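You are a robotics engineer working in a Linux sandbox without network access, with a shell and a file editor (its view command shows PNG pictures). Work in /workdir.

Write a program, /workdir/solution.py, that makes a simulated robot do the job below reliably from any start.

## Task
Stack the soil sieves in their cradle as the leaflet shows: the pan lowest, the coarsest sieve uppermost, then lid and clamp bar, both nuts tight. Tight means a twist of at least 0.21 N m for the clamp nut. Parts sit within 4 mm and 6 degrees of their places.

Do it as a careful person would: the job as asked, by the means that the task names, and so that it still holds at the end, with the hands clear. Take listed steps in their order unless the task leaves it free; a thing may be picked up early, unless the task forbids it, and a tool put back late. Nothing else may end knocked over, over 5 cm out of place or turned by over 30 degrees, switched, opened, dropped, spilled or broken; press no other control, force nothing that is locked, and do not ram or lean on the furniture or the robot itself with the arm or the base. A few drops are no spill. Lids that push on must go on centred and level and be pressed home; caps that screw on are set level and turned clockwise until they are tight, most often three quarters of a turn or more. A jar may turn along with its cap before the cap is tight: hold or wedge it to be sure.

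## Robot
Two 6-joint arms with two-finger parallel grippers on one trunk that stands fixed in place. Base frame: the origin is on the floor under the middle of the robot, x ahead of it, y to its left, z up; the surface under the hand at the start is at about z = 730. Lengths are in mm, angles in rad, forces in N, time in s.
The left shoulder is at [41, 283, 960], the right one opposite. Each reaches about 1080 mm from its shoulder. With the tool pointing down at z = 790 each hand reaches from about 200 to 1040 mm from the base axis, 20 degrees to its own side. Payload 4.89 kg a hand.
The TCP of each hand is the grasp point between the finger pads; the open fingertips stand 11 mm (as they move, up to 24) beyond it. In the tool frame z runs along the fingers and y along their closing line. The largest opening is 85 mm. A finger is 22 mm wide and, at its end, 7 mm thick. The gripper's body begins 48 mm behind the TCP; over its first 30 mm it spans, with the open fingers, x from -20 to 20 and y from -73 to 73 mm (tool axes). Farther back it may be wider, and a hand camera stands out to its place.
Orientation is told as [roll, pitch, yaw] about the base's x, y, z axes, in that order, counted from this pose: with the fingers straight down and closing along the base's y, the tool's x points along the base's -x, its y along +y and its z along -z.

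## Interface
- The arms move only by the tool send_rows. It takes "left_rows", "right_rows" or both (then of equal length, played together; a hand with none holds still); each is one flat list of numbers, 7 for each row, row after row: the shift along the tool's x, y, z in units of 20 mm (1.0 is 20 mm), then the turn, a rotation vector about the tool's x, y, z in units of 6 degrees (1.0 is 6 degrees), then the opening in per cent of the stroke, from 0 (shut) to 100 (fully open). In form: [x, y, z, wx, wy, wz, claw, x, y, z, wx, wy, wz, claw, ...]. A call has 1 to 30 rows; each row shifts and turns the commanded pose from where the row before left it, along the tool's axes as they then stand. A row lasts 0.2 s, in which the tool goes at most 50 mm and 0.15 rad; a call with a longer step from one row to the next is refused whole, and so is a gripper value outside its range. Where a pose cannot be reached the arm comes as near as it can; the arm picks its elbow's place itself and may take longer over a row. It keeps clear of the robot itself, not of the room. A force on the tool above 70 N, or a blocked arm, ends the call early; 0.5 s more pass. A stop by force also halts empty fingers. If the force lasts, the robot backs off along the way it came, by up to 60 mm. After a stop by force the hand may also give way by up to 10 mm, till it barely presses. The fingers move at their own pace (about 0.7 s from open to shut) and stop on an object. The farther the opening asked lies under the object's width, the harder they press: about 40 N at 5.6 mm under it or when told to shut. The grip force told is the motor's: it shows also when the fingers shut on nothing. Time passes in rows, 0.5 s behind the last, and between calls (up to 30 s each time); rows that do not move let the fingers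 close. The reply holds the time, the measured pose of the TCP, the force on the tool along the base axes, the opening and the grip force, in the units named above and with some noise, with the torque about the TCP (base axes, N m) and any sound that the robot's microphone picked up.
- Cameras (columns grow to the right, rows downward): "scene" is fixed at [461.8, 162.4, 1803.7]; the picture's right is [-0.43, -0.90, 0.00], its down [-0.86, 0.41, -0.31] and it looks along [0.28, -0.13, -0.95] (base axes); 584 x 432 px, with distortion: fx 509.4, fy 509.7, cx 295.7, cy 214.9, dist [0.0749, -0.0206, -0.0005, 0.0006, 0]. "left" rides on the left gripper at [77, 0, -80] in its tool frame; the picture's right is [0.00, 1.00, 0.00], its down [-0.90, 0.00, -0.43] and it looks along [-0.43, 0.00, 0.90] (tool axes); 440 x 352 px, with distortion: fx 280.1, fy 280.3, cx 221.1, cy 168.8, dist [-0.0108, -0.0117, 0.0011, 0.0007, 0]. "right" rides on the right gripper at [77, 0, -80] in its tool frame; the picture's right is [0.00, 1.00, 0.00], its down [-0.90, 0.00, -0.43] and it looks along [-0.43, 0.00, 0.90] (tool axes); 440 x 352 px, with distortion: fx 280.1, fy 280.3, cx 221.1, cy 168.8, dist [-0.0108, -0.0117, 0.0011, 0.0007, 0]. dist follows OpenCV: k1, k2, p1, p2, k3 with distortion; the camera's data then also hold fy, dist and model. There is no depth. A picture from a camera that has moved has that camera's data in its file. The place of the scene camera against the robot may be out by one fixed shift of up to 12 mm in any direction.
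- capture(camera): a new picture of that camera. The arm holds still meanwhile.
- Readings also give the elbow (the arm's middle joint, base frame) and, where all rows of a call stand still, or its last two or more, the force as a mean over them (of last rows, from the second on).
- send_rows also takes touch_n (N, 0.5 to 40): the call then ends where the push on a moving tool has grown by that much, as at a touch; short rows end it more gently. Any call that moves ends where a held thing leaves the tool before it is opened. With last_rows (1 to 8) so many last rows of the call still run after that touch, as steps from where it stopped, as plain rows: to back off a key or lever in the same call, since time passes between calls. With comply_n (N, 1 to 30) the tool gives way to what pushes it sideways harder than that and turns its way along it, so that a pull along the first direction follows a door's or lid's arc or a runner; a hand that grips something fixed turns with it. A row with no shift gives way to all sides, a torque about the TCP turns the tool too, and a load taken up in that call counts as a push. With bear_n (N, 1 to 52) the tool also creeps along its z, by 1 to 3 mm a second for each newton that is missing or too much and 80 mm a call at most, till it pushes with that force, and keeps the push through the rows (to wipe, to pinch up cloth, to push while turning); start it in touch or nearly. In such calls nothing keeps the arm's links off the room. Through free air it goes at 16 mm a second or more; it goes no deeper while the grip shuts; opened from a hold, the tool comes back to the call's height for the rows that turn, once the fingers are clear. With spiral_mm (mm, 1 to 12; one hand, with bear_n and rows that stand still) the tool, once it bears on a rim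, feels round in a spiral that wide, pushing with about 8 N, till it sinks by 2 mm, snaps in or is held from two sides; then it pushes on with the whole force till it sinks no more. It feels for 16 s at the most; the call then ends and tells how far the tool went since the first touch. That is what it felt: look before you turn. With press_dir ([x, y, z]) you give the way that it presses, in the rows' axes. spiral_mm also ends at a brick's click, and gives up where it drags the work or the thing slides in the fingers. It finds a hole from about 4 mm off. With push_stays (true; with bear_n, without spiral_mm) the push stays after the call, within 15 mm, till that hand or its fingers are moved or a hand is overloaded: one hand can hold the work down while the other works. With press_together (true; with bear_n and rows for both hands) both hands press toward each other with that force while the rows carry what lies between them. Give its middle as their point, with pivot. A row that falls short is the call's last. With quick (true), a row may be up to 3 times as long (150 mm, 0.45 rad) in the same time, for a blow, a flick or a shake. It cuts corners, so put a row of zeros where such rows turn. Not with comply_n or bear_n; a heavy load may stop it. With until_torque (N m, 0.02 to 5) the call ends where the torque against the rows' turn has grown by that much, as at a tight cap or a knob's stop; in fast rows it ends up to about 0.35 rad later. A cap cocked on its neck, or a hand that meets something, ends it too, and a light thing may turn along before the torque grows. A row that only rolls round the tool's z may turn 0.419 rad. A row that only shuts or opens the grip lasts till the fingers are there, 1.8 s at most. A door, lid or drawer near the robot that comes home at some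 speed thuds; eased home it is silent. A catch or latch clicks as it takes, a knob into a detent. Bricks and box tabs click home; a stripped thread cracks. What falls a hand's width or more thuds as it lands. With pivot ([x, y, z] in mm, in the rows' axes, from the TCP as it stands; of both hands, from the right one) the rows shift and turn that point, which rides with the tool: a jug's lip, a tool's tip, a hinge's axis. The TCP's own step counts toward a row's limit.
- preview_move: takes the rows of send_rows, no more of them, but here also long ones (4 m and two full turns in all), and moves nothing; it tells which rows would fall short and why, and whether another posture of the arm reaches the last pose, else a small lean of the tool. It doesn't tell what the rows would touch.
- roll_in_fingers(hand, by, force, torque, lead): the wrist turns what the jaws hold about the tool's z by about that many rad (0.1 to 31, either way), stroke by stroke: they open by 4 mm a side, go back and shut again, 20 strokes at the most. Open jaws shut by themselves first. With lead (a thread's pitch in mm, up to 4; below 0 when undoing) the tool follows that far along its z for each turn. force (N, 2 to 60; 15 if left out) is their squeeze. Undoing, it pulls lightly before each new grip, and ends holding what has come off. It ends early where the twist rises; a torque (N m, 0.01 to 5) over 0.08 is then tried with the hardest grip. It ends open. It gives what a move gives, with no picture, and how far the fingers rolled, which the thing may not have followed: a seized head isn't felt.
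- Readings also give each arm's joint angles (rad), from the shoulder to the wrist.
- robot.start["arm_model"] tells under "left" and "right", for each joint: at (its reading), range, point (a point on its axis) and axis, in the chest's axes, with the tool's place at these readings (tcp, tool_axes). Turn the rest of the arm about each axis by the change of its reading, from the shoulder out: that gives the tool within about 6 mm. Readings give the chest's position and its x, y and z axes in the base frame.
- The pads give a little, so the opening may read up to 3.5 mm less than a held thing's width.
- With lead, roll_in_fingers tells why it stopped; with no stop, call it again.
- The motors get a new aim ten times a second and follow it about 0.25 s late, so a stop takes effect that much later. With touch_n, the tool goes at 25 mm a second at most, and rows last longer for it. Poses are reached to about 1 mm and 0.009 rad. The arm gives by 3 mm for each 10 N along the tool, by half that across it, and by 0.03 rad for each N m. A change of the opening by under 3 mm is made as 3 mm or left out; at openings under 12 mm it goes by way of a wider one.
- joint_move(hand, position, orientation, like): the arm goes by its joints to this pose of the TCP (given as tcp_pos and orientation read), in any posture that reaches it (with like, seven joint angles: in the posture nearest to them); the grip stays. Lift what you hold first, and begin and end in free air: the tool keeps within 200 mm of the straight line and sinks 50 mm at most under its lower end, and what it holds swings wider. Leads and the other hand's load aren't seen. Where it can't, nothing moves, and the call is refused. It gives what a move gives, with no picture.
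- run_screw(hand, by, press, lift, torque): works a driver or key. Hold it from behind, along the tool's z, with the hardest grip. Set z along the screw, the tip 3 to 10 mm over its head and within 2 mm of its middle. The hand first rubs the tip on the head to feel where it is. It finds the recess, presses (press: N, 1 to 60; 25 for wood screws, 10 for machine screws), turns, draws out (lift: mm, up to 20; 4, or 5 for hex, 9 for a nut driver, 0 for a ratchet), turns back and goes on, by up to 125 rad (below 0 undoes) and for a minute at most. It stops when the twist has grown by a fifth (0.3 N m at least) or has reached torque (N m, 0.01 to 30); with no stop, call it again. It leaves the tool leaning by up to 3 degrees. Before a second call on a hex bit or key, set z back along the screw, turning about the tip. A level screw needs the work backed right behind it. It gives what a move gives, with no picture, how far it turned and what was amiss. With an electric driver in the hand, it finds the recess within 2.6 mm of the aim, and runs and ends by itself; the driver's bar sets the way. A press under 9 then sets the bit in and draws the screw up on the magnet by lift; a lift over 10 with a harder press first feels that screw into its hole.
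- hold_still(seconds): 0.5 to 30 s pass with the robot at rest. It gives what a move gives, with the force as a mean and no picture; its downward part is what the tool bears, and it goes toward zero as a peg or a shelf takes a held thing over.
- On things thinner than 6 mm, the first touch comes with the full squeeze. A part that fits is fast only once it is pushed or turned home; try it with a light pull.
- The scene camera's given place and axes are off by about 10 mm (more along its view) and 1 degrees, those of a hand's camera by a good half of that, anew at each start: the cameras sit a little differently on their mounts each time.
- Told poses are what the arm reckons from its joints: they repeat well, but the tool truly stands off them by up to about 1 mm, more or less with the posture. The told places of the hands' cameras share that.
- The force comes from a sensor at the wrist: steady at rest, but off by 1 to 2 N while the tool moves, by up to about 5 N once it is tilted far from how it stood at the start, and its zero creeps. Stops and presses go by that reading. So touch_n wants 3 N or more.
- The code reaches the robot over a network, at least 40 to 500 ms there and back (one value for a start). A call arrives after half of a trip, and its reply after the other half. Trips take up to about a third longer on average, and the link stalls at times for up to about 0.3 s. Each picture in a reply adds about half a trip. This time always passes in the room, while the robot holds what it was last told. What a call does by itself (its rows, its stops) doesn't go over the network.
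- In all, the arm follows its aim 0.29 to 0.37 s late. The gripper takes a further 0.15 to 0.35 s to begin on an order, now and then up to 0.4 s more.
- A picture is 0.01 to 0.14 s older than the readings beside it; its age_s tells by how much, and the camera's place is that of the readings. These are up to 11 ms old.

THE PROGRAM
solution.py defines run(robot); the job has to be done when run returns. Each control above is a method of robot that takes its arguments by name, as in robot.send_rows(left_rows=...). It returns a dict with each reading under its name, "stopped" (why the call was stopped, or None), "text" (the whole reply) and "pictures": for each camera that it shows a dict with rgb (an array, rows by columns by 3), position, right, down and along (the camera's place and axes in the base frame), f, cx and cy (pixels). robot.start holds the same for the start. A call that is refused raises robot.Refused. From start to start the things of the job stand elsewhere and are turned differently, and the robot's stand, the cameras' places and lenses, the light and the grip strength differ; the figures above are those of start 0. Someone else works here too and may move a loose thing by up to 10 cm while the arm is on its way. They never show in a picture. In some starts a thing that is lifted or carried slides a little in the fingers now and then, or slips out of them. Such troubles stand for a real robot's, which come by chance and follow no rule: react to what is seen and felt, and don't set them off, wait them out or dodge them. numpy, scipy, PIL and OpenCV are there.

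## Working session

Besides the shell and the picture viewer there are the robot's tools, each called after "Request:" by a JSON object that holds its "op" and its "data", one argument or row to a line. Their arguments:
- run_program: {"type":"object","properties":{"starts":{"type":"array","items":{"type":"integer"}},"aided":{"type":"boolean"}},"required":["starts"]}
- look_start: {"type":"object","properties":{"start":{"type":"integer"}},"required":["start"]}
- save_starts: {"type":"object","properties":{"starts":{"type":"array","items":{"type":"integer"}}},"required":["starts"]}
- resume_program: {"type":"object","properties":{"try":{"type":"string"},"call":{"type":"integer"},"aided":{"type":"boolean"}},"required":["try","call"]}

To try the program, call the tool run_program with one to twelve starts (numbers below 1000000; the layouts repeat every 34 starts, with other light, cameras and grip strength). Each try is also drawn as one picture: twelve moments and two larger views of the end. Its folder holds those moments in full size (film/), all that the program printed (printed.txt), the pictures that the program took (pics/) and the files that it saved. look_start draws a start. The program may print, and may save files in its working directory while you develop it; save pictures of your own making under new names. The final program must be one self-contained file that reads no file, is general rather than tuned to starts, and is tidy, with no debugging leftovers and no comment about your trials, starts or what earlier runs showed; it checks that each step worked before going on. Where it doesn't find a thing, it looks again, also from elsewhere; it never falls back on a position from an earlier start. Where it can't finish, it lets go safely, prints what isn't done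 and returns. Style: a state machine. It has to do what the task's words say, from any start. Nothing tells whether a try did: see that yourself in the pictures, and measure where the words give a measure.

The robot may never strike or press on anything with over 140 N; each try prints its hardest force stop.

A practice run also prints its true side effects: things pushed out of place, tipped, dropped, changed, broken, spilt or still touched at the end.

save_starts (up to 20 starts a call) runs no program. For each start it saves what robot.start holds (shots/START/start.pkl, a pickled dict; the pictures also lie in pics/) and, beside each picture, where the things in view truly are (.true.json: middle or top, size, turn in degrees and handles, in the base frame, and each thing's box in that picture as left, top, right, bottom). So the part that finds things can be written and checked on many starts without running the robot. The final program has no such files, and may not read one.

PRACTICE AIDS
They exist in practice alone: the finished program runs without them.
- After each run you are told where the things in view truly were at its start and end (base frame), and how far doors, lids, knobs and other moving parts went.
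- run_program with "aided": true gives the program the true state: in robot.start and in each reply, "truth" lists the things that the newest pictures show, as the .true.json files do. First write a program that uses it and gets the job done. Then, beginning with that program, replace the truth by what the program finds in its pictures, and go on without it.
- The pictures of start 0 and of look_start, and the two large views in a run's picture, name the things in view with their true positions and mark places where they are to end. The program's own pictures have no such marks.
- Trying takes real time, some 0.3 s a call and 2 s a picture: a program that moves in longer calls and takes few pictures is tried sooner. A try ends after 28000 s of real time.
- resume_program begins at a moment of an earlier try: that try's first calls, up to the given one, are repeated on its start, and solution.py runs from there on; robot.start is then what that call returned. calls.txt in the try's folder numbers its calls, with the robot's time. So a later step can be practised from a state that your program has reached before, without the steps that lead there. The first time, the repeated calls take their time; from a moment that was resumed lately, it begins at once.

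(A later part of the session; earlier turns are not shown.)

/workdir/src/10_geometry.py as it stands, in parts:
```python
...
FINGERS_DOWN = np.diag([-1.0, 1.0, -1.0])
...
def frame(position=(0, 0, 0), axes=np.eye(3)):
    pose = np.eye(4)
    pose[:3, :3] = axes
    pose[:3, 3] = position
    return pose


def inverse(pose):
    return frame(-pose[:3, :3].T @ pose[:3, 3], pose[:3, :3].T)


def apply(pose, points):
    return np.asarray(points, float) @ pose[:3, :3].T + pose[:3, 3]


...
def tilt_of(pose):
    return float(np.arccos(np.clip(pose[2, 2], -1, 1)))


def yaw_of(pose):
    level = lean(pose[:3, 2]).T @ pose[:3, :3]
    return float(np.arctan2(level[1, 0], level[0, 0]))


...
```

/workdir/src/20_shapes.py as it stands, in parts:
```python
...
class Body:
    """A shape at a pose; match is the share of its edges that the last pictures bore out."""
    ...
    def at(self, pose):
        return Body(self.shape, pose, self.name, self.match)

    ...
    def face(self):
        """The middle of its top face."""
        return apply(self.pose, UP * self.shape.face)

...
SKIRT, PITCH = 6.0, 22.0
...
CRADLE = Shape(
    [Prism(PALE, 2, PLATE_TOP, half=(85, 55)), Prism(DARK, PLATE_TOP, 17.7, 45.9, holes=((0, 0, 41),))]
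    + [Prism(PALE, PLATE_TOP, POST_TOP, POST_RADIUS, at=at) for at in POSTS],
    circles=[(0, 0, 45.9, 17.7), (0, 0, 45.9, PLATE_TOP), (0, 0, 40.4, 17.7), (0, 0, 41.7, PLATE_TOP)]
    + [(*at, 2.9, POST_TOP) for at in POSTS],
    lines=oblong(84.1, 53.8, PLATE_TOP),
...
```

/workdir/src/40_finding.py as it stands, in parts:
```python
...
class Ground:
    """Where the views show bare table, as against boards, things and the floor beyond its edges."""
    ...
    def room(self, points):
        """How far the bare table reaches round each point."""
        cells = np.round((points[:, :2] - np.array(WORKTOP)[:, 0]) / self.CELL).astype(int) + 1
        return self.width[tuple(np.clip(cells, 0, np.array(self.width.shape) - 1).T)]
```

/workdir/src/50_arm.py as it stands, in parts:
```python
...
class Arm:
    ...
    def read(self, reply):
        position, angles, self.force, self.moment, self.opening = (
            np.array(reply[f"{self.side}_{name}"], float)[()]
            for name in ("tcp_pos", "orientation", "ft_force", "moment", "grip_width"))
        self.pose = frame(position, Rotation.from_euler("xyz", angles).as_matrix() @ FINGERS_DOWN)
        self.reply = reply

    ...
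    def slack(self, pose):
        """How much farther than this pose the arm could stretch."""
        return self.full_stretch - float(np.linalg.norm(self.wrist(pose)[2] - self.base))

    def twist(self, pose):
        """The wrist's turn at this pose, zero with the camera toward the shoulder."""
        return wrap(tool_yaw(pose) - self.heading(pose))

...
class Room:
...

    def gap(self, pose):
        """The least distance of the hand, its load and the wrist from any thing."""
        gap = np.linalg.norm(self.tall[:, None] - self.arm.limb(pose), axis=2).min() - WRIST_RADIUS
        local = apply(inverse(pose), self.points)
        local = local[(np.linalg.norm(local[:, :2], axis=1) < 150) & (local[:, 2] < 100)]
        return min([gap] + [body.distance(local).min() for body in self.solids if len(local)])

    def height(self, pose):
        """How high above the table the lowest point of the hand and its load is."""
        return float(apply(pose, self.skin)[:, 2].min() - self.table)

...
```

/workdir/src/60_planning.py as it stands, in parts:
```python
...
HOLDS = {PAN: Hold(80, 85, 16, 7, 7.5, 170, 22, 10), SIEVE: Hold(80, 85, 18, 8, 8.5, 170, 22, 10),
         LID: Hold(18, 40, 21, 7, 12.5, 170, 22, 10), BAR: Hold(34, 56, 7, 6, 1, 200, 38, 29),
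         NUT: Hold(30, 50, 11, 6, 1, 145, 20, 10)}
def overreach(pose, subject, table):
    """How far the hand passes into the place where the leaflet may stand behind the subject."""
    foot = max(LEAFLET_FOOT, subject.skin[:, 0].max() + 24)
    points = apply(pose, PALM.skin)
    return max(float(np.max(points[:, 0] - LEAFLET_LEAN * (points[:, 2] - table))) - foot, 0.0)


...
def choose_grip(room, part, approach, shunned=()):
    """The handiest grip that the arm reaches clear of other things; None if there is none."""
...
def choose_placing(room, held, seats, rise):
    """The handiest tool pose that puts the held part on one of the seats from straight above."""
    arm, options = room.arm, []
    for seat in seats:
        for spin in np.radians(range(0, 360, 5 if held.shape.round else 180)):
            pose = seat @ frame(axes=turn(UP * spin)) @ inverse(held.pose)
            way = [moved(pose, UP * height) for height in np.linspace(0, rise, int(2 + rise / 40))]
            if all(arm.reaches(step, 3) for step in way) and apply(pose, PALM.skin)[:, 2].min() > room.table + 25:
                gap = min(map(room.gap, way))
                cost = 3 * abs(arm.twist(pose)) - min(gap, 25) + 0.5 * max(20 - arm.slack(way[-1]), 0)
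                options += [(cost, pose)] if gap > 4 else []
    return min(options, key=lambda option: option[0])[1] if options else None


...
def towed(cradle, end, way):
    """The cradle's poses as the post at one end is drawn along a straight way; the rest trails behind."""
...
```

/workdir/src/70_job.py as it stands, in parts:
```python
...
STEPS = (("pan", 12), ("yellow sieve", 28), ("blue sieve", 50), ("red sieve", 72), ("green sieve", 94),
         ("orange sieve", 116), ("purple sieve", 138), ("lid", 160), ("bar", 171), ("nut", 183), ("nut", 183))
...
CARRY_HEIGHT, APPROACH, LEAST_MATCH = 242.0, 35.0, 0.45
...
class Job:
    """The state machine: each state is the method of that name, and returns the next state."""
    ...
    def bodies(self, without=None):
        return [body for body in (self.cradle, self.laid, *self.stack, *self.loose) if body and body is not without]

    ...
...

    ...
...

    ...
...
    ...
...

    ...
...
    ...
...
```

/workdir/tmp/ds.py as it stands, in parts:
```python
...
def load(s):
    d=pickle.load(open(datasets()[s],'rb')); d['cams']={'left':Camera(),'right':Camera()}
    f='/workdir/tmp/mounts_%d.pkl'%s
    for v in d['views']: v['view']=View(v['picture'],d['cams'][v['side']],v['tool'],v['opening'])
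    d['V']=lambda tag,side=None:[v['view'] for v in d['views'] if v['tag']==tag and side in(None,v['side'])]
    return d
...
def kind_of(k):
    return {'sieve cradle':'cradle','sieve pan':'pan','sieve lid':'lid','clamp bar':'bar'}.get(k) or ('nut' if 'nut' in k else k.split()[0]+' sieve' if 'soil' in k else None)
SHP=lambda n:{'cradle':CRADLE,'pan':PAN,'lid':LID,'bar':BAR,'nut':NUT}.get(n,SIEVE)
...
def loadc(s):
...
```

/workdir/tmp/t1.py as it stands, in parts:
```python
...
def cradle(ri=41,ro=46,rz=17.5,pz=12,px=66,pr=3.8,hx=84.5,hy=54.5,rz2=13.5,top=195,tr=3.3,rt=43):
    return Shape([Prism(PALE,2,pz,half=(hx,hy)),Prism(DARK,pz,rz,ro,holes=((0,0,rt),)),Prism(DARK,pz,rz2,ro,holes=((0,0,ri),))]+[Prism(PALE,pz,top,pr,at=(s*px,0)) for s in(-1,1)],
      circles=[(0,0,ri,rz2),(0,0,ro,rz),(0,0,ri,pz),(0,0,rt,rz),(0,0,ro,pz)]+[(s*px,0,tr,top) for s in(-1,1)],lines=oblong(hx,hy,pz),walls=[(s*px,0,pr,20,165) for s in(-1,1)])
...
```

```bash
    def move(self, goal, pace=45.0):
        if self.arm.miss(goal) > 0.5 and not self.arm.go(goal, pace=pace):
            raise Upset(self.arm.reply["stopped"] or "a pose was not reached")

    def travel(self, goal):
        for waypoint in self.room().route(goal):
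            if np.linalg.norm((waypoint - self.arm.aim)[:3]) > 3 or waypoint is goal:
                self.move(waypoint, 25.0 if self.held or waypoint is goal else 45.0)

    def park(self):
        self.travel(tool_pose((540, 470 * self.arm.outward, self.table + 300), 0))

    def use(self, arm):
        if arm is not self.arm:
            self.park()
            self.arm = arm

    def arm_for(self, part):
        """The arm nearer to the part, unless only the other one can take it to a seat."""
        def merit(arm):
            slack = arm.slack(tool_pose(part.face, 0))
            return slack > -30 and any(self.can_serve(arm, seat, 0) for seat in self.seats(part.name)), slack
        return max(self.arms, key=merit)

    def look_round(self, subject, target, distance, directions):
        """Pictures of the target from these directions, or from the nearest ones that the arm can take."""
        arm, room, views = self.arm, self.room(), []
        heading = arm.heading(tool_pose(target, 0))
        if arm.twist(arm.aim) > 0:
            directions = directions[::-1]
        for bearing, slant in directions:
            for share, steeper in product((1, 0.8, 0.6, 0.4, 0.2), (0, 10, 20, -10)):
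                pose = arm.viewpoint(target, heading + np.radians(bearing * share), np.radians(slant + steeper), distance)
                if (arm.reaches(pose) and room.gap(pose) > 22 and room.height(pose) > 45
                        and not overreach(pose, subject, self.table)):
                    self.travel(pose)
                    views.append(arm.look())
                    break
        return views

    # The cradle and its seats.

    def seats(self, name):
        """Where the part of this name may go."""
        if name != "nut":
            return [self.cradle.pose @ frame(UP * dict(STEPS)[name])]
        posts = [self.cradle.pose @ frame((*post, NUT_PERCH)) for post in POSTS]
        nuts = [body for body in (*self.stack, self.laid) if body and body.shape is NUT]
        return [post for post in posts if all(apart(post, nut.pose) > 20 for nut in nuts)]

    def can_serve(self, arm, seat, spare):
        return arm.slack(tool_pose((*seat[:2, 3], self.table + CARRY_HEIGHT), 0)) > spare

    def handy(self, pose, spare):
        """Whether a cradle at this pose is near enough for the arms that have parts left to put in."""
        for part in self.loose:
            arm = max(self.arms, key=lambda arm: arm.slack(tool_pose(part.face, 0)))
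            spots = [(*post, 0) for post in POSTS] if part.shape is NUT else [(0, 0, 0)]
            if not all(self.can_serve(arm, pose @ frame(spot), spare) for spot in spots):
                return False
        return True

    def shift_cradle(self, cradle):
        """Take the cradle to stand here now, with all that is in it."""
        change = cradle.pose @ inverse(self.cradle.pose)
        for body in filter(None, (*self.stack, self.laid)):
            body.pose = change @ body.pose
        self.cradle = cradle

    def spot_cradle(self, views, area):
        """Look for the cradle afresh in these views; True where it was found."""
        seen = sightings(views, self.table, [CRADLE], area)
        if not seen or seen[0].match < (0.3 if self.stack else 0.55):
            return False
        if self.cradle and abs(wrap(yaw_of(seen[0].pose) - yaw_of(self.cradle.pose))) > np.pi / 2:
            seen[0].pose = seen[0].pose @ frame(axes=turn(UP * np.pi))
        self.cradle = self.cradle or seen[0]
        self.shift_cradle(seen[0].at(frame((*seen[0].pose[:2, 3], self.table), turn(UP * yaw_of(seen[0].pose)))))
        return True

    def follow_cradle(self, views):
        """Measure the cradle in these views; True where they bear it out."""
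        for again in (False, True):
            if again and not self.spot_cradle(views, around(self.cradle.face, 220)):
                break
            cradle = measure(self.cradle, views, self.bodies(self.cradle))
            if cradle.match > 0.55:
                self.shift_cradle(cradle)
                return True
        return False

    # Finding things.

    def survey(self):
        """Look over the whole table, each time from other places."""
        count = sum(n for (state, _), n in self.visits.items() if state is State.SURVEY) - 1
        shift = 45 * compass(np.array(2.4 * count)) * (count > 0)
        self.overview = []
        for arm in self.arms[::-1]:
            self.use(arm)
            views = []
            for x, y, slope in STATIONS:
                station = tool_pose(shift + (x, y * arm.outward, self.table + 300), 0, unit(UP - (slope, 0, 0)))
                self.travel(arm.drawn_in(station))
                views.append(arm.look())
            arm.camera.cast = colour_cast(views, self.table)
            self.overview += views
        if self.ground:
            found = self.follow_cradle(self.overview) or self.spot_cradle(self.overview, WORKTOP)
            return State.TAKE_STOCK if found else State.SURVEY
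        return State.CALIBRATE if self.spot_cradle(self.overview, WORKTOP) else State.SURVEY

    def calibrate(self):
        """Learn how each camera sits on its hand, from the empty cradle."""
        for arm in sorted(self.arms, key=lambda arm: arm is not self.arm):
            self.use(arm)
            views = self.look_round(self.cradle, self.cradle.pose[:3, 3] + UP * 60, 320, ALL_ROUND)
            if len(views) < 3 or not self.spot_cradle(views, around(self.cradle.face, 200)):
                return State.SURVEY
            self.cradle = calibrate(self.cradle, views)
            self.table = self.cradle.pose[2, 3]
            if self.cradle.match < 0.6:
                return State.SURVEY
        return State.TAKE_STOCK if self.overview else State.CHOOSE

    def missing(self):
        return [name for name, _ in STEPS[len(self.stack) + bool(self.laid):]]

    def take_stock(self):
        """Name and place all loose parts from the survey's pictures."""
        self.loose = []
        self.loose = identify(self.overview, self.table + 7, self.missing(), self.bodies())
        if not self.ground:
            self.ground = Ground(self.overview, self.table, self.cradle)
            self.extent = cv2.convexHull(np.array([body.face[:2] for body in self.bodies()], np.float32))
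        self.overview = []
        return State.CHECK if self.stack or self.laid else State.CHOOSE

    def next_part(self):
        """The loose part that is due next, if it is known where one lies."""
        parts = [part for part in self.loose if [part.name] == self.missing()[:1]]
        return min(parts, key=lambda part: apart(part.pose, self.cradle.pose), default=None)

    def choose(self):
        if len(self.stack) == len(STEPS):
            return State.RETIGHTEN
        self.part = self.next_part()
        if not self.part:
            return State.SURVEY
        if not self.handy(self.cradle.pose, 6) and self.visits[State.DRAW_CRADLE, len(self.stack)] < 3:
            return State.DRAW_CRADLE
        self.use(self.arm_for(self.part))
        return State.INSPECT

    def update(self, part):
        self.loose[self.loose.index(self.part)] = self.part = part

    def confirmed(self, part, views):
        """The part measured in these views, or None where they do not show it there."""
        others = self.bodies(part)
        found = measure(part, views, others)
        sure = min(rate(found, [view], others) for view in views) > LEAST_MATCH - 0.1 and found.match > LEAST_MATCH
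        return found if sure and name_of(found, views, others) == part.name else None

    def inspect(self):
        """Measure the part from close by."""
        part = self.part
        self.arm.grip(STROKE)
        self.close_views = self.look_round(part, part.face, HOLDS[part.shape].sight, TWO_SIDES)
        found = self.close_views and self.confirmed(part, self.close_views)
        if not found:
            return State.SEARCH
        self.update(found)
        return State.GRASP

    def search(self):
        """Look round the place where the part was last known to be."""
        place = np.array([*self.part.face[:2], self.table + 20])
        views = self.look_round(self.part, place, 320, THREE_SIDES)
        self.loose.remove(self.part)
        near = [body for body in self.loose if np.abs(body.face - place).max() < 200]
        self.loose = [body for body in self.loose if body not in near]
        names = Counter(self.missing()) - Counter(body.name for body in self.loose)
        found = identify(views, self.table + 7, list(names.elements()), self.bodies(), around(place, 260))
        names -= Counter(body.name for body in found)
        self.loose += found + [body for body in near if names[body.name] and not any(overlap(body, b) for b in found)]
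        return State.CHOOSE

    # Bringing the cradle within reach.

    def plan_tow(self):
        """The arm, the grip on a post, the way to draw it, and where the cradle should then stand."""
        rim, options = self.cradle.shape.skin[self.cradle.shape.skin[:, 2] < 3], []
        for end, bearing in product((-1, 1), np.radians(range(105, 256, 15))):
            direction, crowding = compass(bearing), 0.0
            for k, pose in enumerate(towed(self.cradle, end, 240 * direction), 1):
                points = apply(pose, rim)
                nearest = min([body.distance(points + 10 * UP).min() for body in self.loose] + [50])
                crowding += max(12 - self.ground.room(points).min(), 0) * min(k / 3, 1) + max(20 - nearest, 0)
                if self.handy(pose, 20):
                    options.append((10 * k + 3 * crowding, end, 10 * k * direction, pose))
                    break
        for _, end, way, pose in sorted(options, key=lambda option: option[0]):
            for yaw, arm in product((0, -0.4, 0.4), sorted(self.arms, key=lambda arm: -arm.outward * pose[1, 3])):
                grip = post_grip(self.cradle, end, yaw)
                room = Room(arm, self.table, self.loose + self.stack, 50)
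                poses = [backed(grip, 60), grip, moved(grip, way / 2), moved(grip, way), backed(moved(grip, way), 60)]
                if all(arm.reaches(step) and room.gap(step) > 8 for step in poses):
                    return arm, end, yaw, way
        return None

    def draw_cradle(self):
        """Draw the cradle nearer by one of its posts."""
        plan = self.plan_tow()
        if not plan:
            return State.CHOOSE
        arm, end, yaw, way = plan
        self.use(arm)
        arm.grip(50)
        grip = post_grip(self.cradle, end, yaw)
        self.travel(backed(grip, 60))
        if arm.go(grip, pace=8, touch_n=6) and 4 < arm.grip(0) < 14:
            start = arm.pose
            arm.go(moved(arm.aim, way), pace=5, touch_n=25)
            drawn = (arm.pose - start)[:3, 3] * (1, 1, 0)
            self.shift_cradle(self.cradle.at([self.cradle.pose, *towed(self.cradle, end, drawn)][-1]))
        arm.grip(50)
        self.move(backed(arm.aim, 60), 20)
        arm.grip(STROKE)
        return State.CHECK if self.stack else State.CALIBRATE

    # Taking a part.

    def feel_in(self, grip):
        """Bring the open fingers from before the part to the grip, and shut them; True if they hold it."""
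        arm, hold = self.arm, HOLDS[self.part.shape]
        self.move(backed(grip, 24), 10)
        arm.settle(backed(grip, 24))
        if not arm.go(backed(arm.aim, -24), pace=4, touch_n=4):
            if apply(inverse(arm.pose), grip[:3, 3])[2] > 8:
                return False
            self.move(backed(arm.aim, 1.5), 2)
        return -4 < arm.grip(0) - hold.width < 3.5

    def let_go(self, rise=APPROACH):
        """Open the fingers and draw them back."""
        self.held = None
        self.arm.grip(HOLDS[self.part.shape].opening)
        self.move(self.arm.drawn_in(moved(self.arm.aim, UP * rise), 2), 12)

    def grasp(self):
        arm, hold = self.arm, HOLDS[self.part.shape]
        grip = choose_grip(self.room(hold.opening, self.part), self.part, APPROACH, self.shunned)
        if grip is None:
            return State.SEARCH
        arm.grip(hold.opening)
        self.travel(backed(grip, APPROACH))
        found = self.confirmed(self.part, [*self.close_views, arm.look()])
        if not found:
            return State.SEARCH
        grip = moved(grip, found.face - self.part.face)
        self.update(found)
        if not self.feel_in(grip):
            self.shunned.append(grip)
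            self.let_go()
            return State.INSPECT
        self.held = found.at(inverse(arm.pose) @ found.pose)
        self.loose.remove(found)
        self.move(arm.drawn_in(moved(arm.aim, UP * APPROACH), 2), 8)
        if not self.see_held(arm.look()):
            self.shunned.append(grip)
            return State.SET_ASIDE
        self.misses = 0
        return State.CARRY

    def holding(self):
        return bool(self.held) and abs(self.arm.opening - HOLDS[self.held.shape].width) < 5

    def see_held(self, view):
        """Measure how the part sits in the fingers; True where the picture shows it."""
        if not self.holding():
            raise Upset("the part is not in the fingers")
        guess = self.held.at(self.arm.pose @ self.held.pose)
        found = fit(guess, [view], (2, 2, 2, 0.04, 0.04, 0.02), self.bodies(), (8, 6, 4, 3, 2, 2))
        if found.match < 0.85 * guess.match:
            found = max(found, measure(guess, [view], self.bodies(), 20), key=lambda body: body.match)
        if found.match > LEAST_MATCH:
            self.held = found.at(inverse(self.arm.pose) @ found.pose)
        return found.match > LEAST_MATCH

    # Putting it in.

    def carry(self):
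        """Take the part to a little above its seat."""
        hold, seats = HOLDS[self.held.shape], self.seats(self.held.name)
        rise = max(self.table + POST_TOP + 15 - seats[0][2, 3], hold.hover)
        self.goal = choose_placing(self.room(hold.opening), self.held, seats, rise)
        if self.goal is None:
            return State.SET_ASIDE
        self.seat = min(seats, key=lambda seat: apart(seat, self.goal @ self.held.pose))
        self.travel(moved(self.goal, UP * hold.hover))
        return State.LINE_UP

    def line_up(self):
        """See the part and what it goes on in one picture, and aim accordingly."""
        view = self.arm.look()
        if not self.see_held(view):
            return State.SET_ASIDE
        nests = self.stack and self.held.shape in (SIEVE, LID)
        base = self.stack[-1] if nests else self.cradle
        others = [*self.bodies(base), self.held.at(self.arm.pose @ self.held.pose)]
        seen = fit(base, [view], (1.5, 1.5, 1e-3, 1e-5, 1e-5, 0.01), others, (6, 4, 3, 2, 2))
        if seen.match < 0.3 or apart(seen.pose, base.pose) > 4:
            return State.SET_ASIDE
        seat = self.seat
        if self.held.shape not in (BAR, NUT):
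            seat = frame((*seen.pose[:2, 3], seat[2, 3]), seat[:3, :3])
        goal = seated_from(self.goal, self.held, seat)
        if np.linalg.norm((goal - self.goal)[:3, 3]) > 8 or np.linalg.norm(turn_between(goal, self.goal)) > 0.08:
            return State.CARRY
        self.goal = goal
        return State.SET_DOWN

    def feel_down(self, goal, beyond):
        """Lower the part till it bears, at most so far beyond the goal; return its height over the goal."""
        arm, before = self.arm, np.inf
        for force in (4, 5, 6):
            arm.go(moved(arm.aim, UP * (goal[2, 3] - beyond - arm.pose[2, 3])), pace=2, touch_n=force)
            if not self.holding() or "left the tool" in (arm.reply["stopped"] or ""):
                raise Upset("the part left the fingers")
            height = arm.pose[2, 3] - goal[2, 3]
            if height < 1 or height > before - 1.5:
                break
            before = height
        return height

    def set_down(self):
        """Feel the part into its seat; where it stays high, lift it and try again a little aside."""
        arm, hold = self.arm, HOLDS[self.held.shape]
        goal = moved(self.goal, 1.4 * compass(np.array(2.4 * self.misses)) * (self.misses > 1))
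        self.move(moved(goal, UP * hold.entry), 8)
        arm.settle(moved(goal, UP * hold.entry))
        if self.feel_down(goal, 3) > 2:
            self.misses += 1
            self.move(moved(arm.aim, UP * (goal[2, 3] + hold.hover - arm.pose[2, 3])), 5)
            return State.LINE_UP if self.misses < 8 else State.SET_ASIDE
        self.laid = self.held.at(arm.pose @ self.held.pose)
        self.let_go()
        return State.SCREW if self.laid.shape is NUT else State.CHECK

    def free_spots(self):
        """Poses at which the held part may lie level on the table or on a board, the nearest first."""
        shape, spots = self.held.shape, []
        rim = np.vstack([(shape.size + 12) * compass(np.linspace(0, 2 * np.pi, 24)), np.zeros(3)])
        rim[:, 1] *= 1 if shape.round else 0.35
        here = (self.arm.pose @ self.held.pose)[:3, 3]
        for place in level_grid(np.arange(690, 910, 15.0), np.arange(-500, 501, 15.0), self.table).reshape(-1, 3):
            if cv2.pointPolygonTest(self.extent, tuple(map(float, place[:2])), False) > 0:
                for yaw in (0,) if shape.round else (0, np.pi / 2):
                    pose = frame(place, turn(UP * yaw))
                    points = apply(pose, rim)
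                    gap = min(body.distance(points + 10 * UP).min() for body in self.bodies())
                    bare = np.mean(self.ground.room(points) > 0)
                    if gap > 10 and self.arm.slack(tool_pose(place + 60 * UP, 0)) > 25:
                        cost = np.linalg.norm(place - here) + 2000 * min(bare, 1 - bare) - 4 * min(gap, 40)
                        spots.append((cost, pose))
        return [pose for _, pose in sorted(spots, key=lambda spot: spot[0])]

    def set_aside(self):
        """Put the part down level on a free spot, to take it afresh."""
        room = self.room(HOLDS[self.held.shape].opening)
        placings = (choose_placing(room, self.held, [spot], 60) for spot in self.free_spots()[:60])
        goal = next((placing for placing in placings if placing is not None), None)
        if goal is None:
            return State.CARRY
        self.travel(moved(goal, UP * 40))
        self.see_held(self.arm.look())
        self.feel_down(goal, 12)
        self.part = self.held.at(self.arm.pose @ self.held.pose)
        self.loose.append(self.part)
        self.let_go()
        return State.CHECK

    # The nuts.

    def turn_nut(self, nut):
        """Take the nut on its post from straight above and turn it till it is tight; True where it is."""
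        arm, hold = self.arm, HOLDS[NUT]
        grip = tool_pose(nut.pose[:3, 3] + UP * (hold.middle - hold.depth + finger_reach(hold.width)), 0)
        grip = tool_pose(grip[:3, 3], arm.heading(grip))
        arm.grip(hold.opening)
        self.travel(arm.drawn_in(backed(grip, 26), 2))
        seen = fit(nut, [arm.look()], (1, 1, 0.7, 0.03, 0.03, 0.01), self.bodies(nut), (8, 6, 4, 3, 2, 2))
        tight = False
        if seen.match > LEAST_MATCH and self.feel_in(moved(grip, seen.face - nut.face)):
            for _ in range(3):
                arm.read(self.robot.roll_in_fingers(hand=arm.side, by=20, lead=THREAD_PITCH, torque=NUT_TORQUE))
                arm.aim = arm.pose
                tight = "torque" in (arm.reply["stopped"] or "")
                if arm.reply["stopped"]:
                    break
        self.let_go()
        return tight

    def screw(self):
        if self.turn_nut(self.laid):
            self.laid.pose[2, 3] = self.table + STEPS[-1][1]
        return State.CHECK

    def retighten(self):
        """Go over the first nut again, now that both bear on the bar."""
        first = self.stack[-2]
        self.use(max(self.arms, key=lambda arm: (arm is self.arm) * 50 + arm.slack(tool_pose(first.face, 0))))
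        self.tight = self.turn_nut(first)
        return State.FINISH if self.tight else State.RETIGHTEN

    # Checking, and coping.

    def check(self):
        """Measure the cradle with the arm that works next, and see that the last part is seated."""
        upcoming = self.next_part()
        self.use(self.arm_for(upcoming) if upcoming else self.arm)
        self.arm.grip(STROKE)
        top = self.laid or (self.stack[-1] if self.stack else self.cradle)
        target = np.array([*self.cradle.pose[:2, 3], (top.face[2] + self.table) / 2 + 30])
        views = self.look_round(self.cradle, target, 280, THREE_SIDES)
        if len(views) < 2 or not self.follow_cradle(views):
            return State.SURVEY
        if not self.laid and self.stack:
            self.laid = self.stack.pop()
        if self.laid:
            found = self.confirmed(self.laid, views)
            self.laid = None
            height = self.table + STEPS[len(self.stack)][1]
            if not found or found.pose[2, 3] < height - 4:
                return State.CHOOSE
            off = min(apart(found.pose, seat) for seat in self.seats(found.name))
            if off < 3 and found.pose[2, 3] < height + 2 and tilt_of(found.pose) < 0.06:
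                self.stack.append(found)
                self.shunned = []
            elif found.shape is NUT and off < 3:
                self.laid = found
                return State.SCREW
            else:
                self.loose.append(found)
        return State.CHOOSE

    def recover(self):
        """After a stop or a loss: get clear, and find out how things stand."""
        arm, lost = self.arm, self.held
        arm.rest(1.0)
        if self.holding():
            arm.go(arm.drawn_in(moved(arm.aim, UP * APPROACH), 2), pace=8)
            return State.SET_ASIDE
        self.held = None
        if not lost:
            arm.grip(max(arm.opening, 40))
            arm.go(arm.drawn_in(moved(arm.aim, UP * APPROACH), 2), pace=8)
            return State.SURVEY
        place = (arm.pose @ lost.pose)[:3, 3]
        seat = min(self.seats(lost.name), key=lambda seat: apart(seat, frame(place)))
        arm.go(arm.drawn_in(moved(arm.aim, UP * APPROACH), 2), pace=8)
        if apart(seat, frame(place)) < 45:
            self.laid = lost.at(seat)
            return State.CHECK
        self.part = lost.at(frame((*place[:2], self.table + 7)))
        self.loose.append(self.part)
        return State.SEARCH

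    def finish(self):
        """Leave the hands empty and clear."""
        if self.holding():
            self.set_aside()
        self.park()
        return State.END


def run(robot):
    Job(robot).run()
E
cat > src/90_dev.py <<'E'


import pickle as _pk, time as _tm, zlib as _zl, base64 as _b64
np.set_printoptions(precision=1,suppress=True,linewidth=200)
_LOG=[]; _N=[0]; _J=[None]; _TR={}
def _show(p): return '%s t%.1f y%.0f'%(np.round(p[:3,3],1),np.degrees(tilt_of(p)),np.degrees(yaw_of(p)))
_F=frame(axes=FINGERS_DOWN)
class _Proxy:
    def __init__(s,r): s.r=r; s.start=r.start; s.Refused=r.Refused
    def __getattr__(s,k):
        f=getattr(s.r,k)
        def g(**kw):
            _N[0]+=1; r=f(**kw)
            if r.get('stopped') and k!='capture':
                j=_J[0]; sd=j.arm.side
                print('      ! #%d %s F%s w%.1f: %s'%(_N[0],np.array(r[sd+'_tcp_pos']),np.array(r[sd+'_ft_force']),r[sd+'_grip_width'],r['stopped'][:110].replace('the force on the tool changed by as much as was asked','touch').split('; the comm')[0]))
            if k=='roll_in_fingers': print('      roll',r['fingers rolled'],r['strokes'],r[kw['hand']+'_tcp_pos'],r[kw['hand']+'_moment'])
            snd=[l for l in r.get('text','').split('\n') if 'sound' in l or 'heard' in l]
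            if snd: print('      ~',snd)
            if k=='capture': _TR['pic']=r['pictures'][kw['camera']]; _TR['truth']=r.get('truth')
            return r
        return g
_look=Arm.look
def _look2(a):
    v=_look(a); p=dict(_TR['pic']); p['rgb']=cv2.imencode('.png',np.asarray(p['rgb'],np.uint8))[1]
    _LOG.append(dict(n=_N[0],side=a.side,picture=p,tool=a.pose,opening=a.opening,mount=a.camera.mount,cast=a.camera.cast,truth=_TR['truth'],state=_TR.get('state'),bodies=[(b.name,b.pose.copy()) for b in _J[0].bodies()],held=_J[0].held and (_J[0].held.name,_J[0].held.pose)))
    v.n=_N[0]; return v
Arm.look=_look2
def _state(j):
    B=lambda b:b and (b.name,b.pose,b.match)
    return dict(cams=[(a.camera.mount,a.camera.cast,a.claw,a.aim) for a in j.arms],arm=j.arms.index(j.arm),table=j.table,cradle=B(j.cradle),stack=list(map(B,j.stack)),loose=list(map(B,j.loose)),part=j.loose.index(j.part) if j.part in j.loose else B(j.part),held=B(j.held),laid=B(j.laid),seat=j.seat,goal=j.goal,extent=j.extent,ground=j.ground and j.ground.width.astype(np.uint8))
_ST={}
def _wrap(name):
    f=getattr(Job,name)
    def g(j):
        _TR['state']=name; n=_N[0]; _ST[n]=(name,_pk.dumps(_state(j))); t=_tm.process_time()
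        r=f(j); x=''
        if name in('calibrate','check','draw_cradle'): x='cradle %s m%.2f'%(_show(j.cradle.pose),j.cradle.match)
        if name=='calibrate': x+=' mounts %s %s'%(j.arms[0].camera.mount[:3,3],j.arms[1].camera.mount[:3,3])
        if name in('take_stock','search'): x=' '.join('%s(%d,%d)%.2f'%(b.name[:3],*b.face[:2],b.match) for b in j.loose)
        if name in('grasp','line_up') and j.held: x='held %s m%.2f w%.1f'%(_show(_F@j.held.pose),j.held.match,j.arm.opening)
        if name=='carry' and j.goal is not None: x='goal %s twist %.0f slack %.0f'%(_show(j.goal@_F),np.degrees(j.arm.twist(j.goal)),j.arm.slack(j.goal))
        if name=='choose' and j.part: x='======== '+j.part.name
        print('#%d t%.0f c%.0f %s %s -> %s %s'%(n,j.arm.reply['clock'],_tm.process_time()-t,j.arm.side[0],name,r.name,x)); return r
    setattr(Job,name,g)
for _s in State:
    if _s is not State.END: _wrap(_s.name.lower())
def _spy(owner,name,fmt):
    f=getattr(owner,name) if owner else globals()[name]
    def g(*a,**k):
        r=f(*a,**k); s=fmt(r,*a)
        if s: print('      '+s)
        return r
    if owner: setattr(owner,name,g)
    else: globals()[name]=g
_spy(Job,'confirmed',lambda r,j,p,vs:'seen %s: %s'%(p.name,r and '%s m%.2f (%d views)'%(_show(r.pose),r.match,len(vs)) or 'NO %s'%[v.n for v in vs]))
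_spy(Job,'feel_down',lambda r,j,g,b:'height %.1f off %s F%s'%(r,(j.arm.pose-g)[:2,3],j.arm.force))
_spy(Job,'feel_in',lambda r,j,g:'feel_in %s off %s w%.1f'%(r,(j.arm.pose-g)[:3,3],j.arm.opening))
_spy(Job,'plan_tow',lambda r,j:'tow %s'%(r and (r[0].side,*r[1:]),))
_spy(None,'choose_grip',lambda r,room,p,*a:'grip none' if r is None else 'grip %s rel tilt %.0f twist %.0f slack %.0f gap %.0f'%(_show(r@_F),np.degrees(tilt_of(inverse(p.pose)@r@_F)),np.degrees(room.arm.twist(r)),room.arm.slack(r),room.gap(r)))
_spy(None,'fit',lambda r,b,vs,fr,*a:fr[0] in(1.5,1) and 'base %s shift %s m%.2f'%(b.name,(r.pose-b.pose)[:3,3],r.match))
RESUME=None
def run(robot):
    j=_J[0]=Job(_Proxy(robot)); first=State.SURVEY
    if RESUME:
        _N[0],nm,d=_pk.loads(_zl.decompress(_b64.b64decode(RESUME))); d=_pk.loads(d); first=State[nm.upper()]
        B=lambda b:b and Body(shape_of(b[0]),b[1],b[0],b[2])
        for a,c in zip(j.arms,d['cams']): a.camera.mount,a.camera.cast,a.claw,a.aim=c
        j.arm=j.arms[d['arm']]; j.table=d['table']; j.cradle=B(d['cradle']); j.stack=list(map(B,d['stack'])); j.loose=list(map(B,d['loose']))
        j.part=j.loose[d['part']] if isinstance(d['part'],int) else B(d['part']); j.held=B(d['held']); j.laid=B(d['laid']); j.seat,j.goal,j.extent=d['seat'],d['goal'],d['extent']
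        if d['ground'] is not None: j.ground=Ground.__new__(Ground); j.ground.width=d['ground'].astype(float)
        Job.survey,keep=(lambda s:(setattr(Job,'survey',keep),first)[1]),Job.survey
    try: j.run()
    finally: _pk.dump(dict(log=_LOG,states=_ST,start=robot.start),open('log.pkl','wb'))
E
cat > tmp/mk.sh <<'E'
#!/bin/bash
# mk.sh [final] | [run_dir call]
cd /workdir
if [ "$1" == final ]; then cat src/[1-7]*.py > solution.py; else cat src/*.py > solution.py; fi
if [ -n "$2" ]; then python3 - "$1" "$2" <<'P'
import sys,pickle,zlib,base64
n=int(sys.argv[2]); nm,d=pickle.load(open('runs/%s/log.pkl'%sys.argv[1],'rb'))['states'][n]
open('solution.py','a').write('\nRESUME=%r\n'%base64.b64encode(zlib.compress(pickle.dumps((n,nm,d)))).decode()); print('resume at',n,nm)
P
fi
python3 -c "exec(open('solution.py').read())"
E
tmp/mk.sh; python3 tmp/c8.py 21 23; python3 -m pyflakes solution.py 2>&1 | head; head -5 runs/009_start0/calls.txt | cut -c1-200
```

```text
21 11 27s yel 0.87 ora 0.86 red 0.83 gre 0.77 blu 0.75 pur 0.83 bar 0.70 lid 0.69 pan 0.68 nut 0.88 nut 0.79 | cradle [(0.36, 399)] 0.93
23 11 33s red 0.88 yel 0.87 ora 0.84 gre 0.81 blu 0.79 pur 0.88 bar 0.91 pan 0.78 lid 0.74 nut 0.91 nut 0.90 | cradle [(0.4, 415)] 0.92
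python3.13: No module named pyflakes
1 1.5 s send_rows
2 3.1 s send_rows
3 5.4 s send_rows
4 6.5 s send_rows
5 6.6 s capture
```

```bash
cd /workdir && cat > tmp/c10.py <<'E'
exec(open('/workdir/tmp/ds.py').read())
class Rb: pass
PO=pickle.load(open('/workdir/tmp/poses.pkl','rb')); F=frame(axes=FINGERS_DOWN)
for s in map(int,sys.argv[1:]) if sys.argv[1:] else sorted(PO):
    d=loadc(s); r=Rb(); r.start=d['start']; j=Job(r); t0=time.time()
    j.cradle=Body(CRADLE,PO[s]['sieve cradle'],'cradle'); j.loose=[Body(SHP(kind_of(k)),p,kind_of(k)) for k,p in PO[s].items() if 'cradle' not in k]
    j.ground=Ground(d['V']('survey'),730,j.cradle); j.extent=cv2.convexHull(np.array([b.face[:2] for b in j.bodies()],np.float32))
    o=''
    if not j.handy(j.cradle.pose,6):
        p=j.plan_tow()
        if p: q=towed(j.cradle,p[1],p[3])[-1]; o='tow %s %s -> %s y%.0f'%(p[0].side,p[3][:2].round(),q[:2,3].round(),np.degrees(yaw_of(q)-yaw_of(j.cradle.pose))); j.cradle.pose=q
        else: o='NO TOW'
    print(s,o); o=[]
    for n,h in STEPS:
        j.part=b=j.next_part(); j.arm=a=j.arm_for(b); H=HOLDS[b.shape]; room=j.room(H.opening,b)
        g=choose_grip(room,b,APPROACH); j.loose.remove(b)
        if g is None: o.append(n[:3]+' NOGRIP'); j.stack.append(b.at(j.seats(n)[0])); continue
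        j.held=b.at(inverse(g)@b.pose); seats=j.seats(n); rm=j.room(H.opening)
        pl=choose_placing(rm,j.held,seats,max(730+210-seats[0][2,3],H.hover)); rel=np.degrees(tilt_of(F@j.held.pose))
        if rel>1 or pl is None or room.gap(g)<8 or rm.gap(pl)<10 or overreach(g,b,730):
            o.append('%s%s rel%.0f tilt%.0f tw%.0f gap%.0f sl%.0f ov%.0f->%s'%(n[:3],a.side[0],rel,np.degrees(tilt_of(g@F)),np.degrees(a.twist(g)),room.gap(g),a.slack(g),overreach(g,b,730),'RELAY %s'%j.free_spots()[0][:2,3] if pl is None else 'gap%.0f tw%.0f'%(rm.gap(pl),np.degrees(a.twist(pl)))))
        j.stack.append(b.at(seats[0] if pl is None else pl@j.held.pose)); j.held=None
    print('    ',' | '.join(o),'%.0fs'%(time.time()-t0))
E
python3 tmp/c10.py
```

```text
1 tow right [-110.    0.] -> [767. -57.] y-23
     panl rel0 tilt11 tw0 gap55 sl145 ov0->gap4 tw-2 | yelr rel0 tilt0 tw4 gap25 sl301 ov0->gap5 tw-19 | blul rel0 tilt0 tw6 gap44 sl124 ov0->gap5 tw-2 | redr rel0 tilt0 tw-3 gap38 sl137 ov0->gap5 tw-19 | grel rel0 tilt0 tw4 gap30 sl294 ov0->gap5 tw-2 | orar rel0 tilt0 tw1 gap91 sl143 ov0->gap5 tw-19 | purl rel0 tilt0 tw6 gap83 sl230 ov0->gap5 tw-2 | barl rel0 tilt6 tw-70 gap148 sl41 ov0->RELAY [690. 265.] | nutr rel30 tilt5 tw-1 gap219 sl12 ov0->gap11 tw8 8s
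2 tow left [-71. -71.] -> [753.  11.] y337
     panl rel0 tilt0 tw2 gap43 sl46 ov0->gap4 tw-23 | yelr rel0 tilt10 tw2 gap55 sl284 ov0->gap5 tw-2 | blul rel0 tilt0 tw2 gap67 sl102 ov0->gap5 tw-23 | redr rel5 tilt10 tw-9 gap63 sl22 ov0->gap5 tw-2 | grel rel0 tilt0 tw7 gap368 sl153 ov0->gap5 tw-23 | orar rel0 tilt0 tw3 gap31 sl91 ov0->gap5 tw-2 | purl rel0 tilt11 tw-5 gap168 sl319 ov0->gap5 tw2 | barl rel4 tilt7 tw83 gap177 sl7 ov0->RELAY [765. 340.] | nutr rel25 tilt13 tw40 gap35 sl24 ov0->gap12 tw0 8s
3 
     panl rel0 tilt0 tw-3 gap15 sl153 ov0->gap4 tw14 | yelr rel0 tilt12 tw3 gap53 sl227 ov0->gap5 tw1 | blul rel0 tilt0 tw6 gap55 sl132 ov0->gap5 tw14 | redr rel0 tilt0 tw-0 gap35 sl77 ov0->gap5 tw1 | grel rel0 tilt0 tw6 gap60 sl309 ov0->gap5 tw14 | orar rel0 tilt10 tw-1 gap58 sl25 ov0->gap5 tw1 | purl rel0 tilt0 tw-3 gap68 sl251 ov0->gap5 tw-1 | barl rel0 tilt6 tw-89 gap293 sl71 ov0->RELAY [750. 295.] 7s
5 tow left [-48. -13.] -> [747.  21.] y14
     panl rel0 tilt0 tw-3 gap30 sl173 ov0->gap4 tw-20 | yelr rel0 tilt0 tw-3 gap71 sl243 ov0->gap5 tw1 | blul rel0 tilt0 tw7 gap58 sl101 ov0->gap5 tw-20 | redr rel0 tilt11 tw-3 gap79 sl64 ov0->gap5 tw1 | grel rel0 tilt0 tw-5 gap29 sl288 ov0->gap5 tw-20 | orar rel0 tilt11 tw-5 gap38 sl91 ov0->gap5 tw1 | purl rel0 tilt0 tw3 gap69 sl262 ov0->gap5 tw-20 | barl rel0 tilt5 tw-21 gap286 sl11 ov0->RELAY [705. 325.] 8s
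6 tow right [-135.   36.] -> [791. -33.] y45
     panl rel0 tilt0 tw-15 gap12 sl181 ov0->gap4 tw2 | yelr rel0 tilt12 tw3 gap79 sl361 ov0->gap5 tw21 | blul rel0 tilt0 tw-1 gap50 sl140 ov0->gap5 tw2 | redr rel0 tilt12 tw7 gap58 sl141 ov0->gap5 tw21 | grel rel0 tilt0 tw0 gap311 sl302 ov0->gap5 tw2 | orar rel0 tilt0 tw4 gap63 sl145 ov0->gap5 tw21 | purl rel0 tilt1 tw-4 gap84 sl269 ov0->gap5 tw2 | barl rel0 tilt6 tw-85 gap314 sl85 ov0->RELAY [690. 325.] | nutr rel35 tilt7 tw-4 gap79 sl27 ov0->gap12 tw-5 8s
8 tow right [-42.  42.] -> [778. -58.] y18
     panl rel0 tilt0 tw2 gap26 sl113 ov0->gap4 tw-17 | yelr rel0 tilt12 tw-3 gap79 sl243 ov0->gap5 tw1 | blul rel0 tilt0 tw-4 gap50 sl79 ov0->gap5 tw-17 | redr rel0 tilt0 tw4 gap28 sl96 ov0->gap5 tw1 | grel rel0 tilt0 tw0 gap280 sl257 ov0->gap5 tw-17 | orar rel0 tilt0 tw-3 gap90 sl96 ov0->gap5 tw1 | purl rel0 tilt0 tw-4 gap17 sl179 ov0->gap5 tw-17 | barl rel10 tilt5 tw-22 gap278 sl5 ov0->RELAY [735. 220.] | nutr rel10 tilt10 tw-2 gap88 sl23 ov0->gap13 tw2 | nutr rel5 tilt4 tw-6 gap315 sl27 ov0->gap14 tw0 7s
10 
     panl rel0 tilt0 tw6 gap39 sl133 ov0->gap4 tw5 | yelr rel0 tilt0 tw-5 gap32 sl33 ov0->gap5 tw-8 | blul rel0 tilt0 tw5 gap44 sl94 ov0->gap5 tw5 | redr rel0 tilt0 tw-4 gap25 sl164 ov0->gap5 tw-8 | grel rel0 tilt0 tw-5 gap47 sl245 ov0->gap5 tw5 | orar rel0 tilt1 tw3 gap67 sl179 ov0->gap5 tw-8 | purl rel0 tilt0 tw-2 gap168 sl240 ov0->gap5 tw5 | barl rel0 tilt3 tw88 gap233 sl54 ov0->RELAY [720. 235.] 7s
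12 
     panl rel0 tilt0 tw-2 gap44 sl172 ov0->gap4 tw0 | yelr rel0 tilt0 tw-3 gap16 sl287 ov0->gap5 tw22 | blul rel0 tilt0 tw-5 gap48 sl208 ov0->gap5 tw0 | redr rel0 tilt0 tw-6 gap17 sl151 ov0->gap5 tw22 | grel rel0 tilt0 tw-5 gap48 sl299 ov0->gap5 tw0 | orar rel0 tilt0 tw2 gap50 sl129 ov0->gap5 tw22 | purl rel0 tilt13 tw5 gap222 sl372 ov0->gap5 tw0 | barl rel5 tilt2 tw23 gap276 sl20 ov0->RELAY [735. 340.] 7s
14 tow right [-106.   28.] -> [804. -22.] y27
     panl rel0 tilt0 tw4 gap25 sl112 ov0->gap4 tw2 | yelr rel0 tilt0 tw2 gap59 sl302 ov0->gap5 tw-9 | blul rel0 tilt0 tw7 gap45 sl147 ov0->gap5 tw2 | redr rel0 tilt0 tw-5 gap48 sl183 ov0->gap5 tw-9 | grel rel0 tilt0 tw-4 gap16 sl270 ov0->gap5 tw2 | orar rel0 tilt0 tw26 gap15 sl182 ov0->gap5 tw-9 | purl rel0 tilt1 tw1 gap80 sl247 ov0->gap5 tw2 | barl rel0 tilt0 tw83 gap100 sl49 ov0->RELAY [705. 250.] 8s
15 tow right [-42.  42.] -> [758. -93.] y-6
     panl rel0 tilt0 tw2 gap15 sl152 ov0->gap4 tw2 | yelr rel0 tilt13 tw-5 gap68 sl390 ov0->gap5 tw-21 | blul rel0 tilt0 tw-3 gap45 sl118 ov0->gap5 tw2 | redr rel0 tilt0 tw2 gap30 sl159 ov0->gap5 tw-21 | grel rel0 tilt0 tw-3 gap284 sl316 ov0->gap5 tw2 | orar rel0 tilt1 tw3 gap58 sl169 ov0->gap5 tw-21 | purl rel0 tilt0 tw1 gap43 sl204 ov0->gap5 tw2 | barl rel8 tilt5 tw79 gap255 sl14 ov0->RELAY [690. 175.] 8s
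16 tow left [-78. -45.] -> [721.  57.] y20
     panl rel0 tilt11 tw5 gap51 sl163 ov0->gap4 tw-16 | yelr rel0 tilt0 tw-5 gap50 sl264 ov0->gap5 tw-1 | blul rel0 tilt0 tw1 gap55 sl157 ov0->gap5 tw-16 | redr rel0 tilt13 tw-5 gap44 sl145 ov0->gap5 tw-1 | grel rel0 tilt0 tw-7 gap48 sl328 ov0->gap5 tw-16 | orar rel0 tilt0 tw-3 gap77 sl131 ov0->gap5 tw-1 | purl rel0 tilt0 tw-3 gap80 sl270 ov0->gap5 tw-16 | barl rel0 tilt1 tw85 gap195 sl66 ov0->RELAY [690. 340.] 8s
18 tow left [-174.  -47.] -> [805.  -0.] y54
     panl rel0 tilt0 tw-33 gap15 sl100 ov0->gap4 tw-1 | yelr rel0 tilt0 tw0 gap63 sl213 ov0->gap5 tw-22 | blul rel0 tilt1 tw6 gap59 sl69 ov0->gap5 tw-1 | redr rel0 tilt0 tw6 gap55 sl144 ov0->gap5 tw-22 | grel rel0 tilt0 tw5 gap292 sl229 ov0->gap5 tw-1 | orar rel0 tilt1 tw3 gap40 sl82 ov0->gap5 tw-22 | purl rel0 tilt1 tw-1 gap45 sl201 ov0->gap5 tw-1 | barl rel0 tilt6 tw89 gap324 sl14 ov0->RELAY [765. 310.] 8s
21 tow right [-35.  20.] -> [805. -12.] y5
     panl rel0 tilt0 tw-2 gap63 sl105 ov0->gap4 tw1 | yelr rel0 tilt0 tw-2 gap22 sl241 ov0->gap5 tw-9 | blul rel0 tilt1 tw-4 gap40 sl53 ov0->gap5 tw1 | redr rel0 tilt0 tw5 gap64 sl129 ov0->gap5 tw-9 | grel rel0 tilt14 tw0 gap33 sl335 ov0->gap5 tw1 | orar rel0 tilt13 tw-1 gap57 sl65 ov0->gap5 tw-9 | purl rel0 tilt1 tw-4 gap39 sl202 ov0->gap5 tw1 | barl rel32 tilt10 tw63 gap261 sl7 ov0->RELAY [735. 235.] | nutr rel10 tilt21 tw-23 gap411 sl20 ov0->gap15 tw22 7s
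23 tow right [-156.   90.] -> [784. -47.] y49
     panl rel0 tilt0 tw0 gap30 sl116 ov0->gap4 tw-2 | yelr rel0 tilt0 tw-2 gap57 sl223 ov0->gap5 tw-24 | blul rel0 tilt0 tw-7 gap45 sl51 ov0->gap5 tw-2 | redr rel0 tilt0 tw-14 gap12 sl121 ov0->gap5 tw-24 | grel rel0 tilt10 tw-2 gap309 sl309 ov0->gap5 tw-2 | orar rel0 tilt1 tw-5 gap102 sl105 ov0->gap5 tw-24 | purl rel0 tilt1 tw2 gap17 sl168 ov0->gap5 tw-2 | barl rel6 tilt6 tw-81 gap210 sl12 ov0->RELAY [750. 205.] | nutr rel10 tilt10 tw5 gap26 sl27 ov0->gap14 tw6 | nutr rel5 tilt5 tw-1 gap322 sl29 ov0->gap15 tw7 8s
```

```bash
cd /workdir && python3 - <<'E'
p='src/50_arm.py'; s=open(p).read()
s=s.replace('''    def gap(self, pose):
        """The least distance of the hand, its load and the wrist from any thing."""
''','''    def gap(self, pose, above=0.0):
        """The least distance of the hand, its load and the wrist from all that stands above this height."""
''').replace("local = apply(inverse(pose), self.points)","local = apply(inverse(pose), self.points[self.points[:, 2] >= above])")
open(p,'w').write(s)
p='src/60_planning.py'; s=open(p).read()
s=s.replace("gap = min(map(room.gap, way))","gap = min(room.gap(step, seat[2, 3] + SKIRT + 1) for step in way)").replace("if gap > 4 else []","if gap > 5 and room.gap(pose) > -2 else []")
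open(p,'w').write(s)
p='src/70_job.py'; s=open(p).read()
s=s.replace('''                if self.handy(pose, 20):''','''                crowding += max(self.extent[..., 0].min() - 10 - points[:, 0].min(), 0)
                if self.handy(pose, 15):''')
open(p,'w').write(s)
E
python3 tmp/c10.py 2 16 21; tmp/mk.sh
```

```text
2 tow right [-55. -95.] -> [772.  -4.] y328
     panl rel0 tilt0 tw2 gap43 sl46 ov0->gap4 tw38 | yelr rel0 tilt10 tw2 gap55 sl284 ov0->gap5 tw1 | blul rel0 tilt0 tw2 gap67 sl102 ov0->gap5 tw38 | redr rel5 tilt10 tw-9 gap63 sl22 ov0->gap5 tw1 | grel rel0 tilt0 tw7 gap371 sl153 ov0->gap5 tw38 | orar rel0 tilt0 tw3 gap31 sl91 ov0->gap5 tw1 | purl rel0 tilt11 tw-5 gap178 sl319 ov0->gap5 tw-2 | barl rel4 tilt7 tw83 gap183 sl7 ov0->gap1 tw-3 | nutr rel30 tilt5 tw55 gap28 sl21 ov0->gap10 tw-1 6s
16 tow left [-69. -40.] -> [727.  62.] y18
     panl rel0 tilt11 tw5 gap51 sl163 ov0->gap4 tw-29 | yelr rel0 tilt0 tw-5 gap50 sl264 ov0->gap5 tw6 | blul rel0 tilt0 tw1 gap55 sl157 ov0->gap5 tw-29 | redr rel0 tilt13 tw-5 gap44 sl145 ov0->gap5 tw6 | grel rel0 tilt0 tw-7 gap48 sl328 ov0->gap5 tw-29 | orar rel0 tilt0 tw-3 gap77 sl131 ov0->gap5 tw6 | purl rel0 tilt0 tw-3 gap74 sl270 ov0->gap5 tw-39 | barl rel0 tilt1 tw85 gap188 sl66 ov0->gap4 tw-79 6s
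21 tow right [-21.  21.] -> [815. -14.] y2
     panl rel0 tilt0 tw-2 gap63 sl105 ov0->gap4 tw13 | yelr rel0 tilt0 tw-2 gap22 sl241 ov0->gap5 tw-23 | blul rel0 tilt1 tw-4 gap40 sl53 ov0->gap5 tw13 | redr rel0 tilt0 tw5 gap64 sl129 ov0->gap5 tw-23 | grel rel0 tilt14 tw0 gap33 sl335 ov0->gap5 tw13 | orar rel0 tilt13 tw-1 gap53 sl65 ov0->gap5 tw-23 | purl rel0 tilt1 tw-4 gap46 sl202 ov0->gap5 tw-2 | barl rel32 tilt10 tw63 gap256 sl7 ov0->RELAY [735. 235.] | nutr rel10 tilt21 tw-23 gap407 sl20 ov0->gap14 tw2 7s
```

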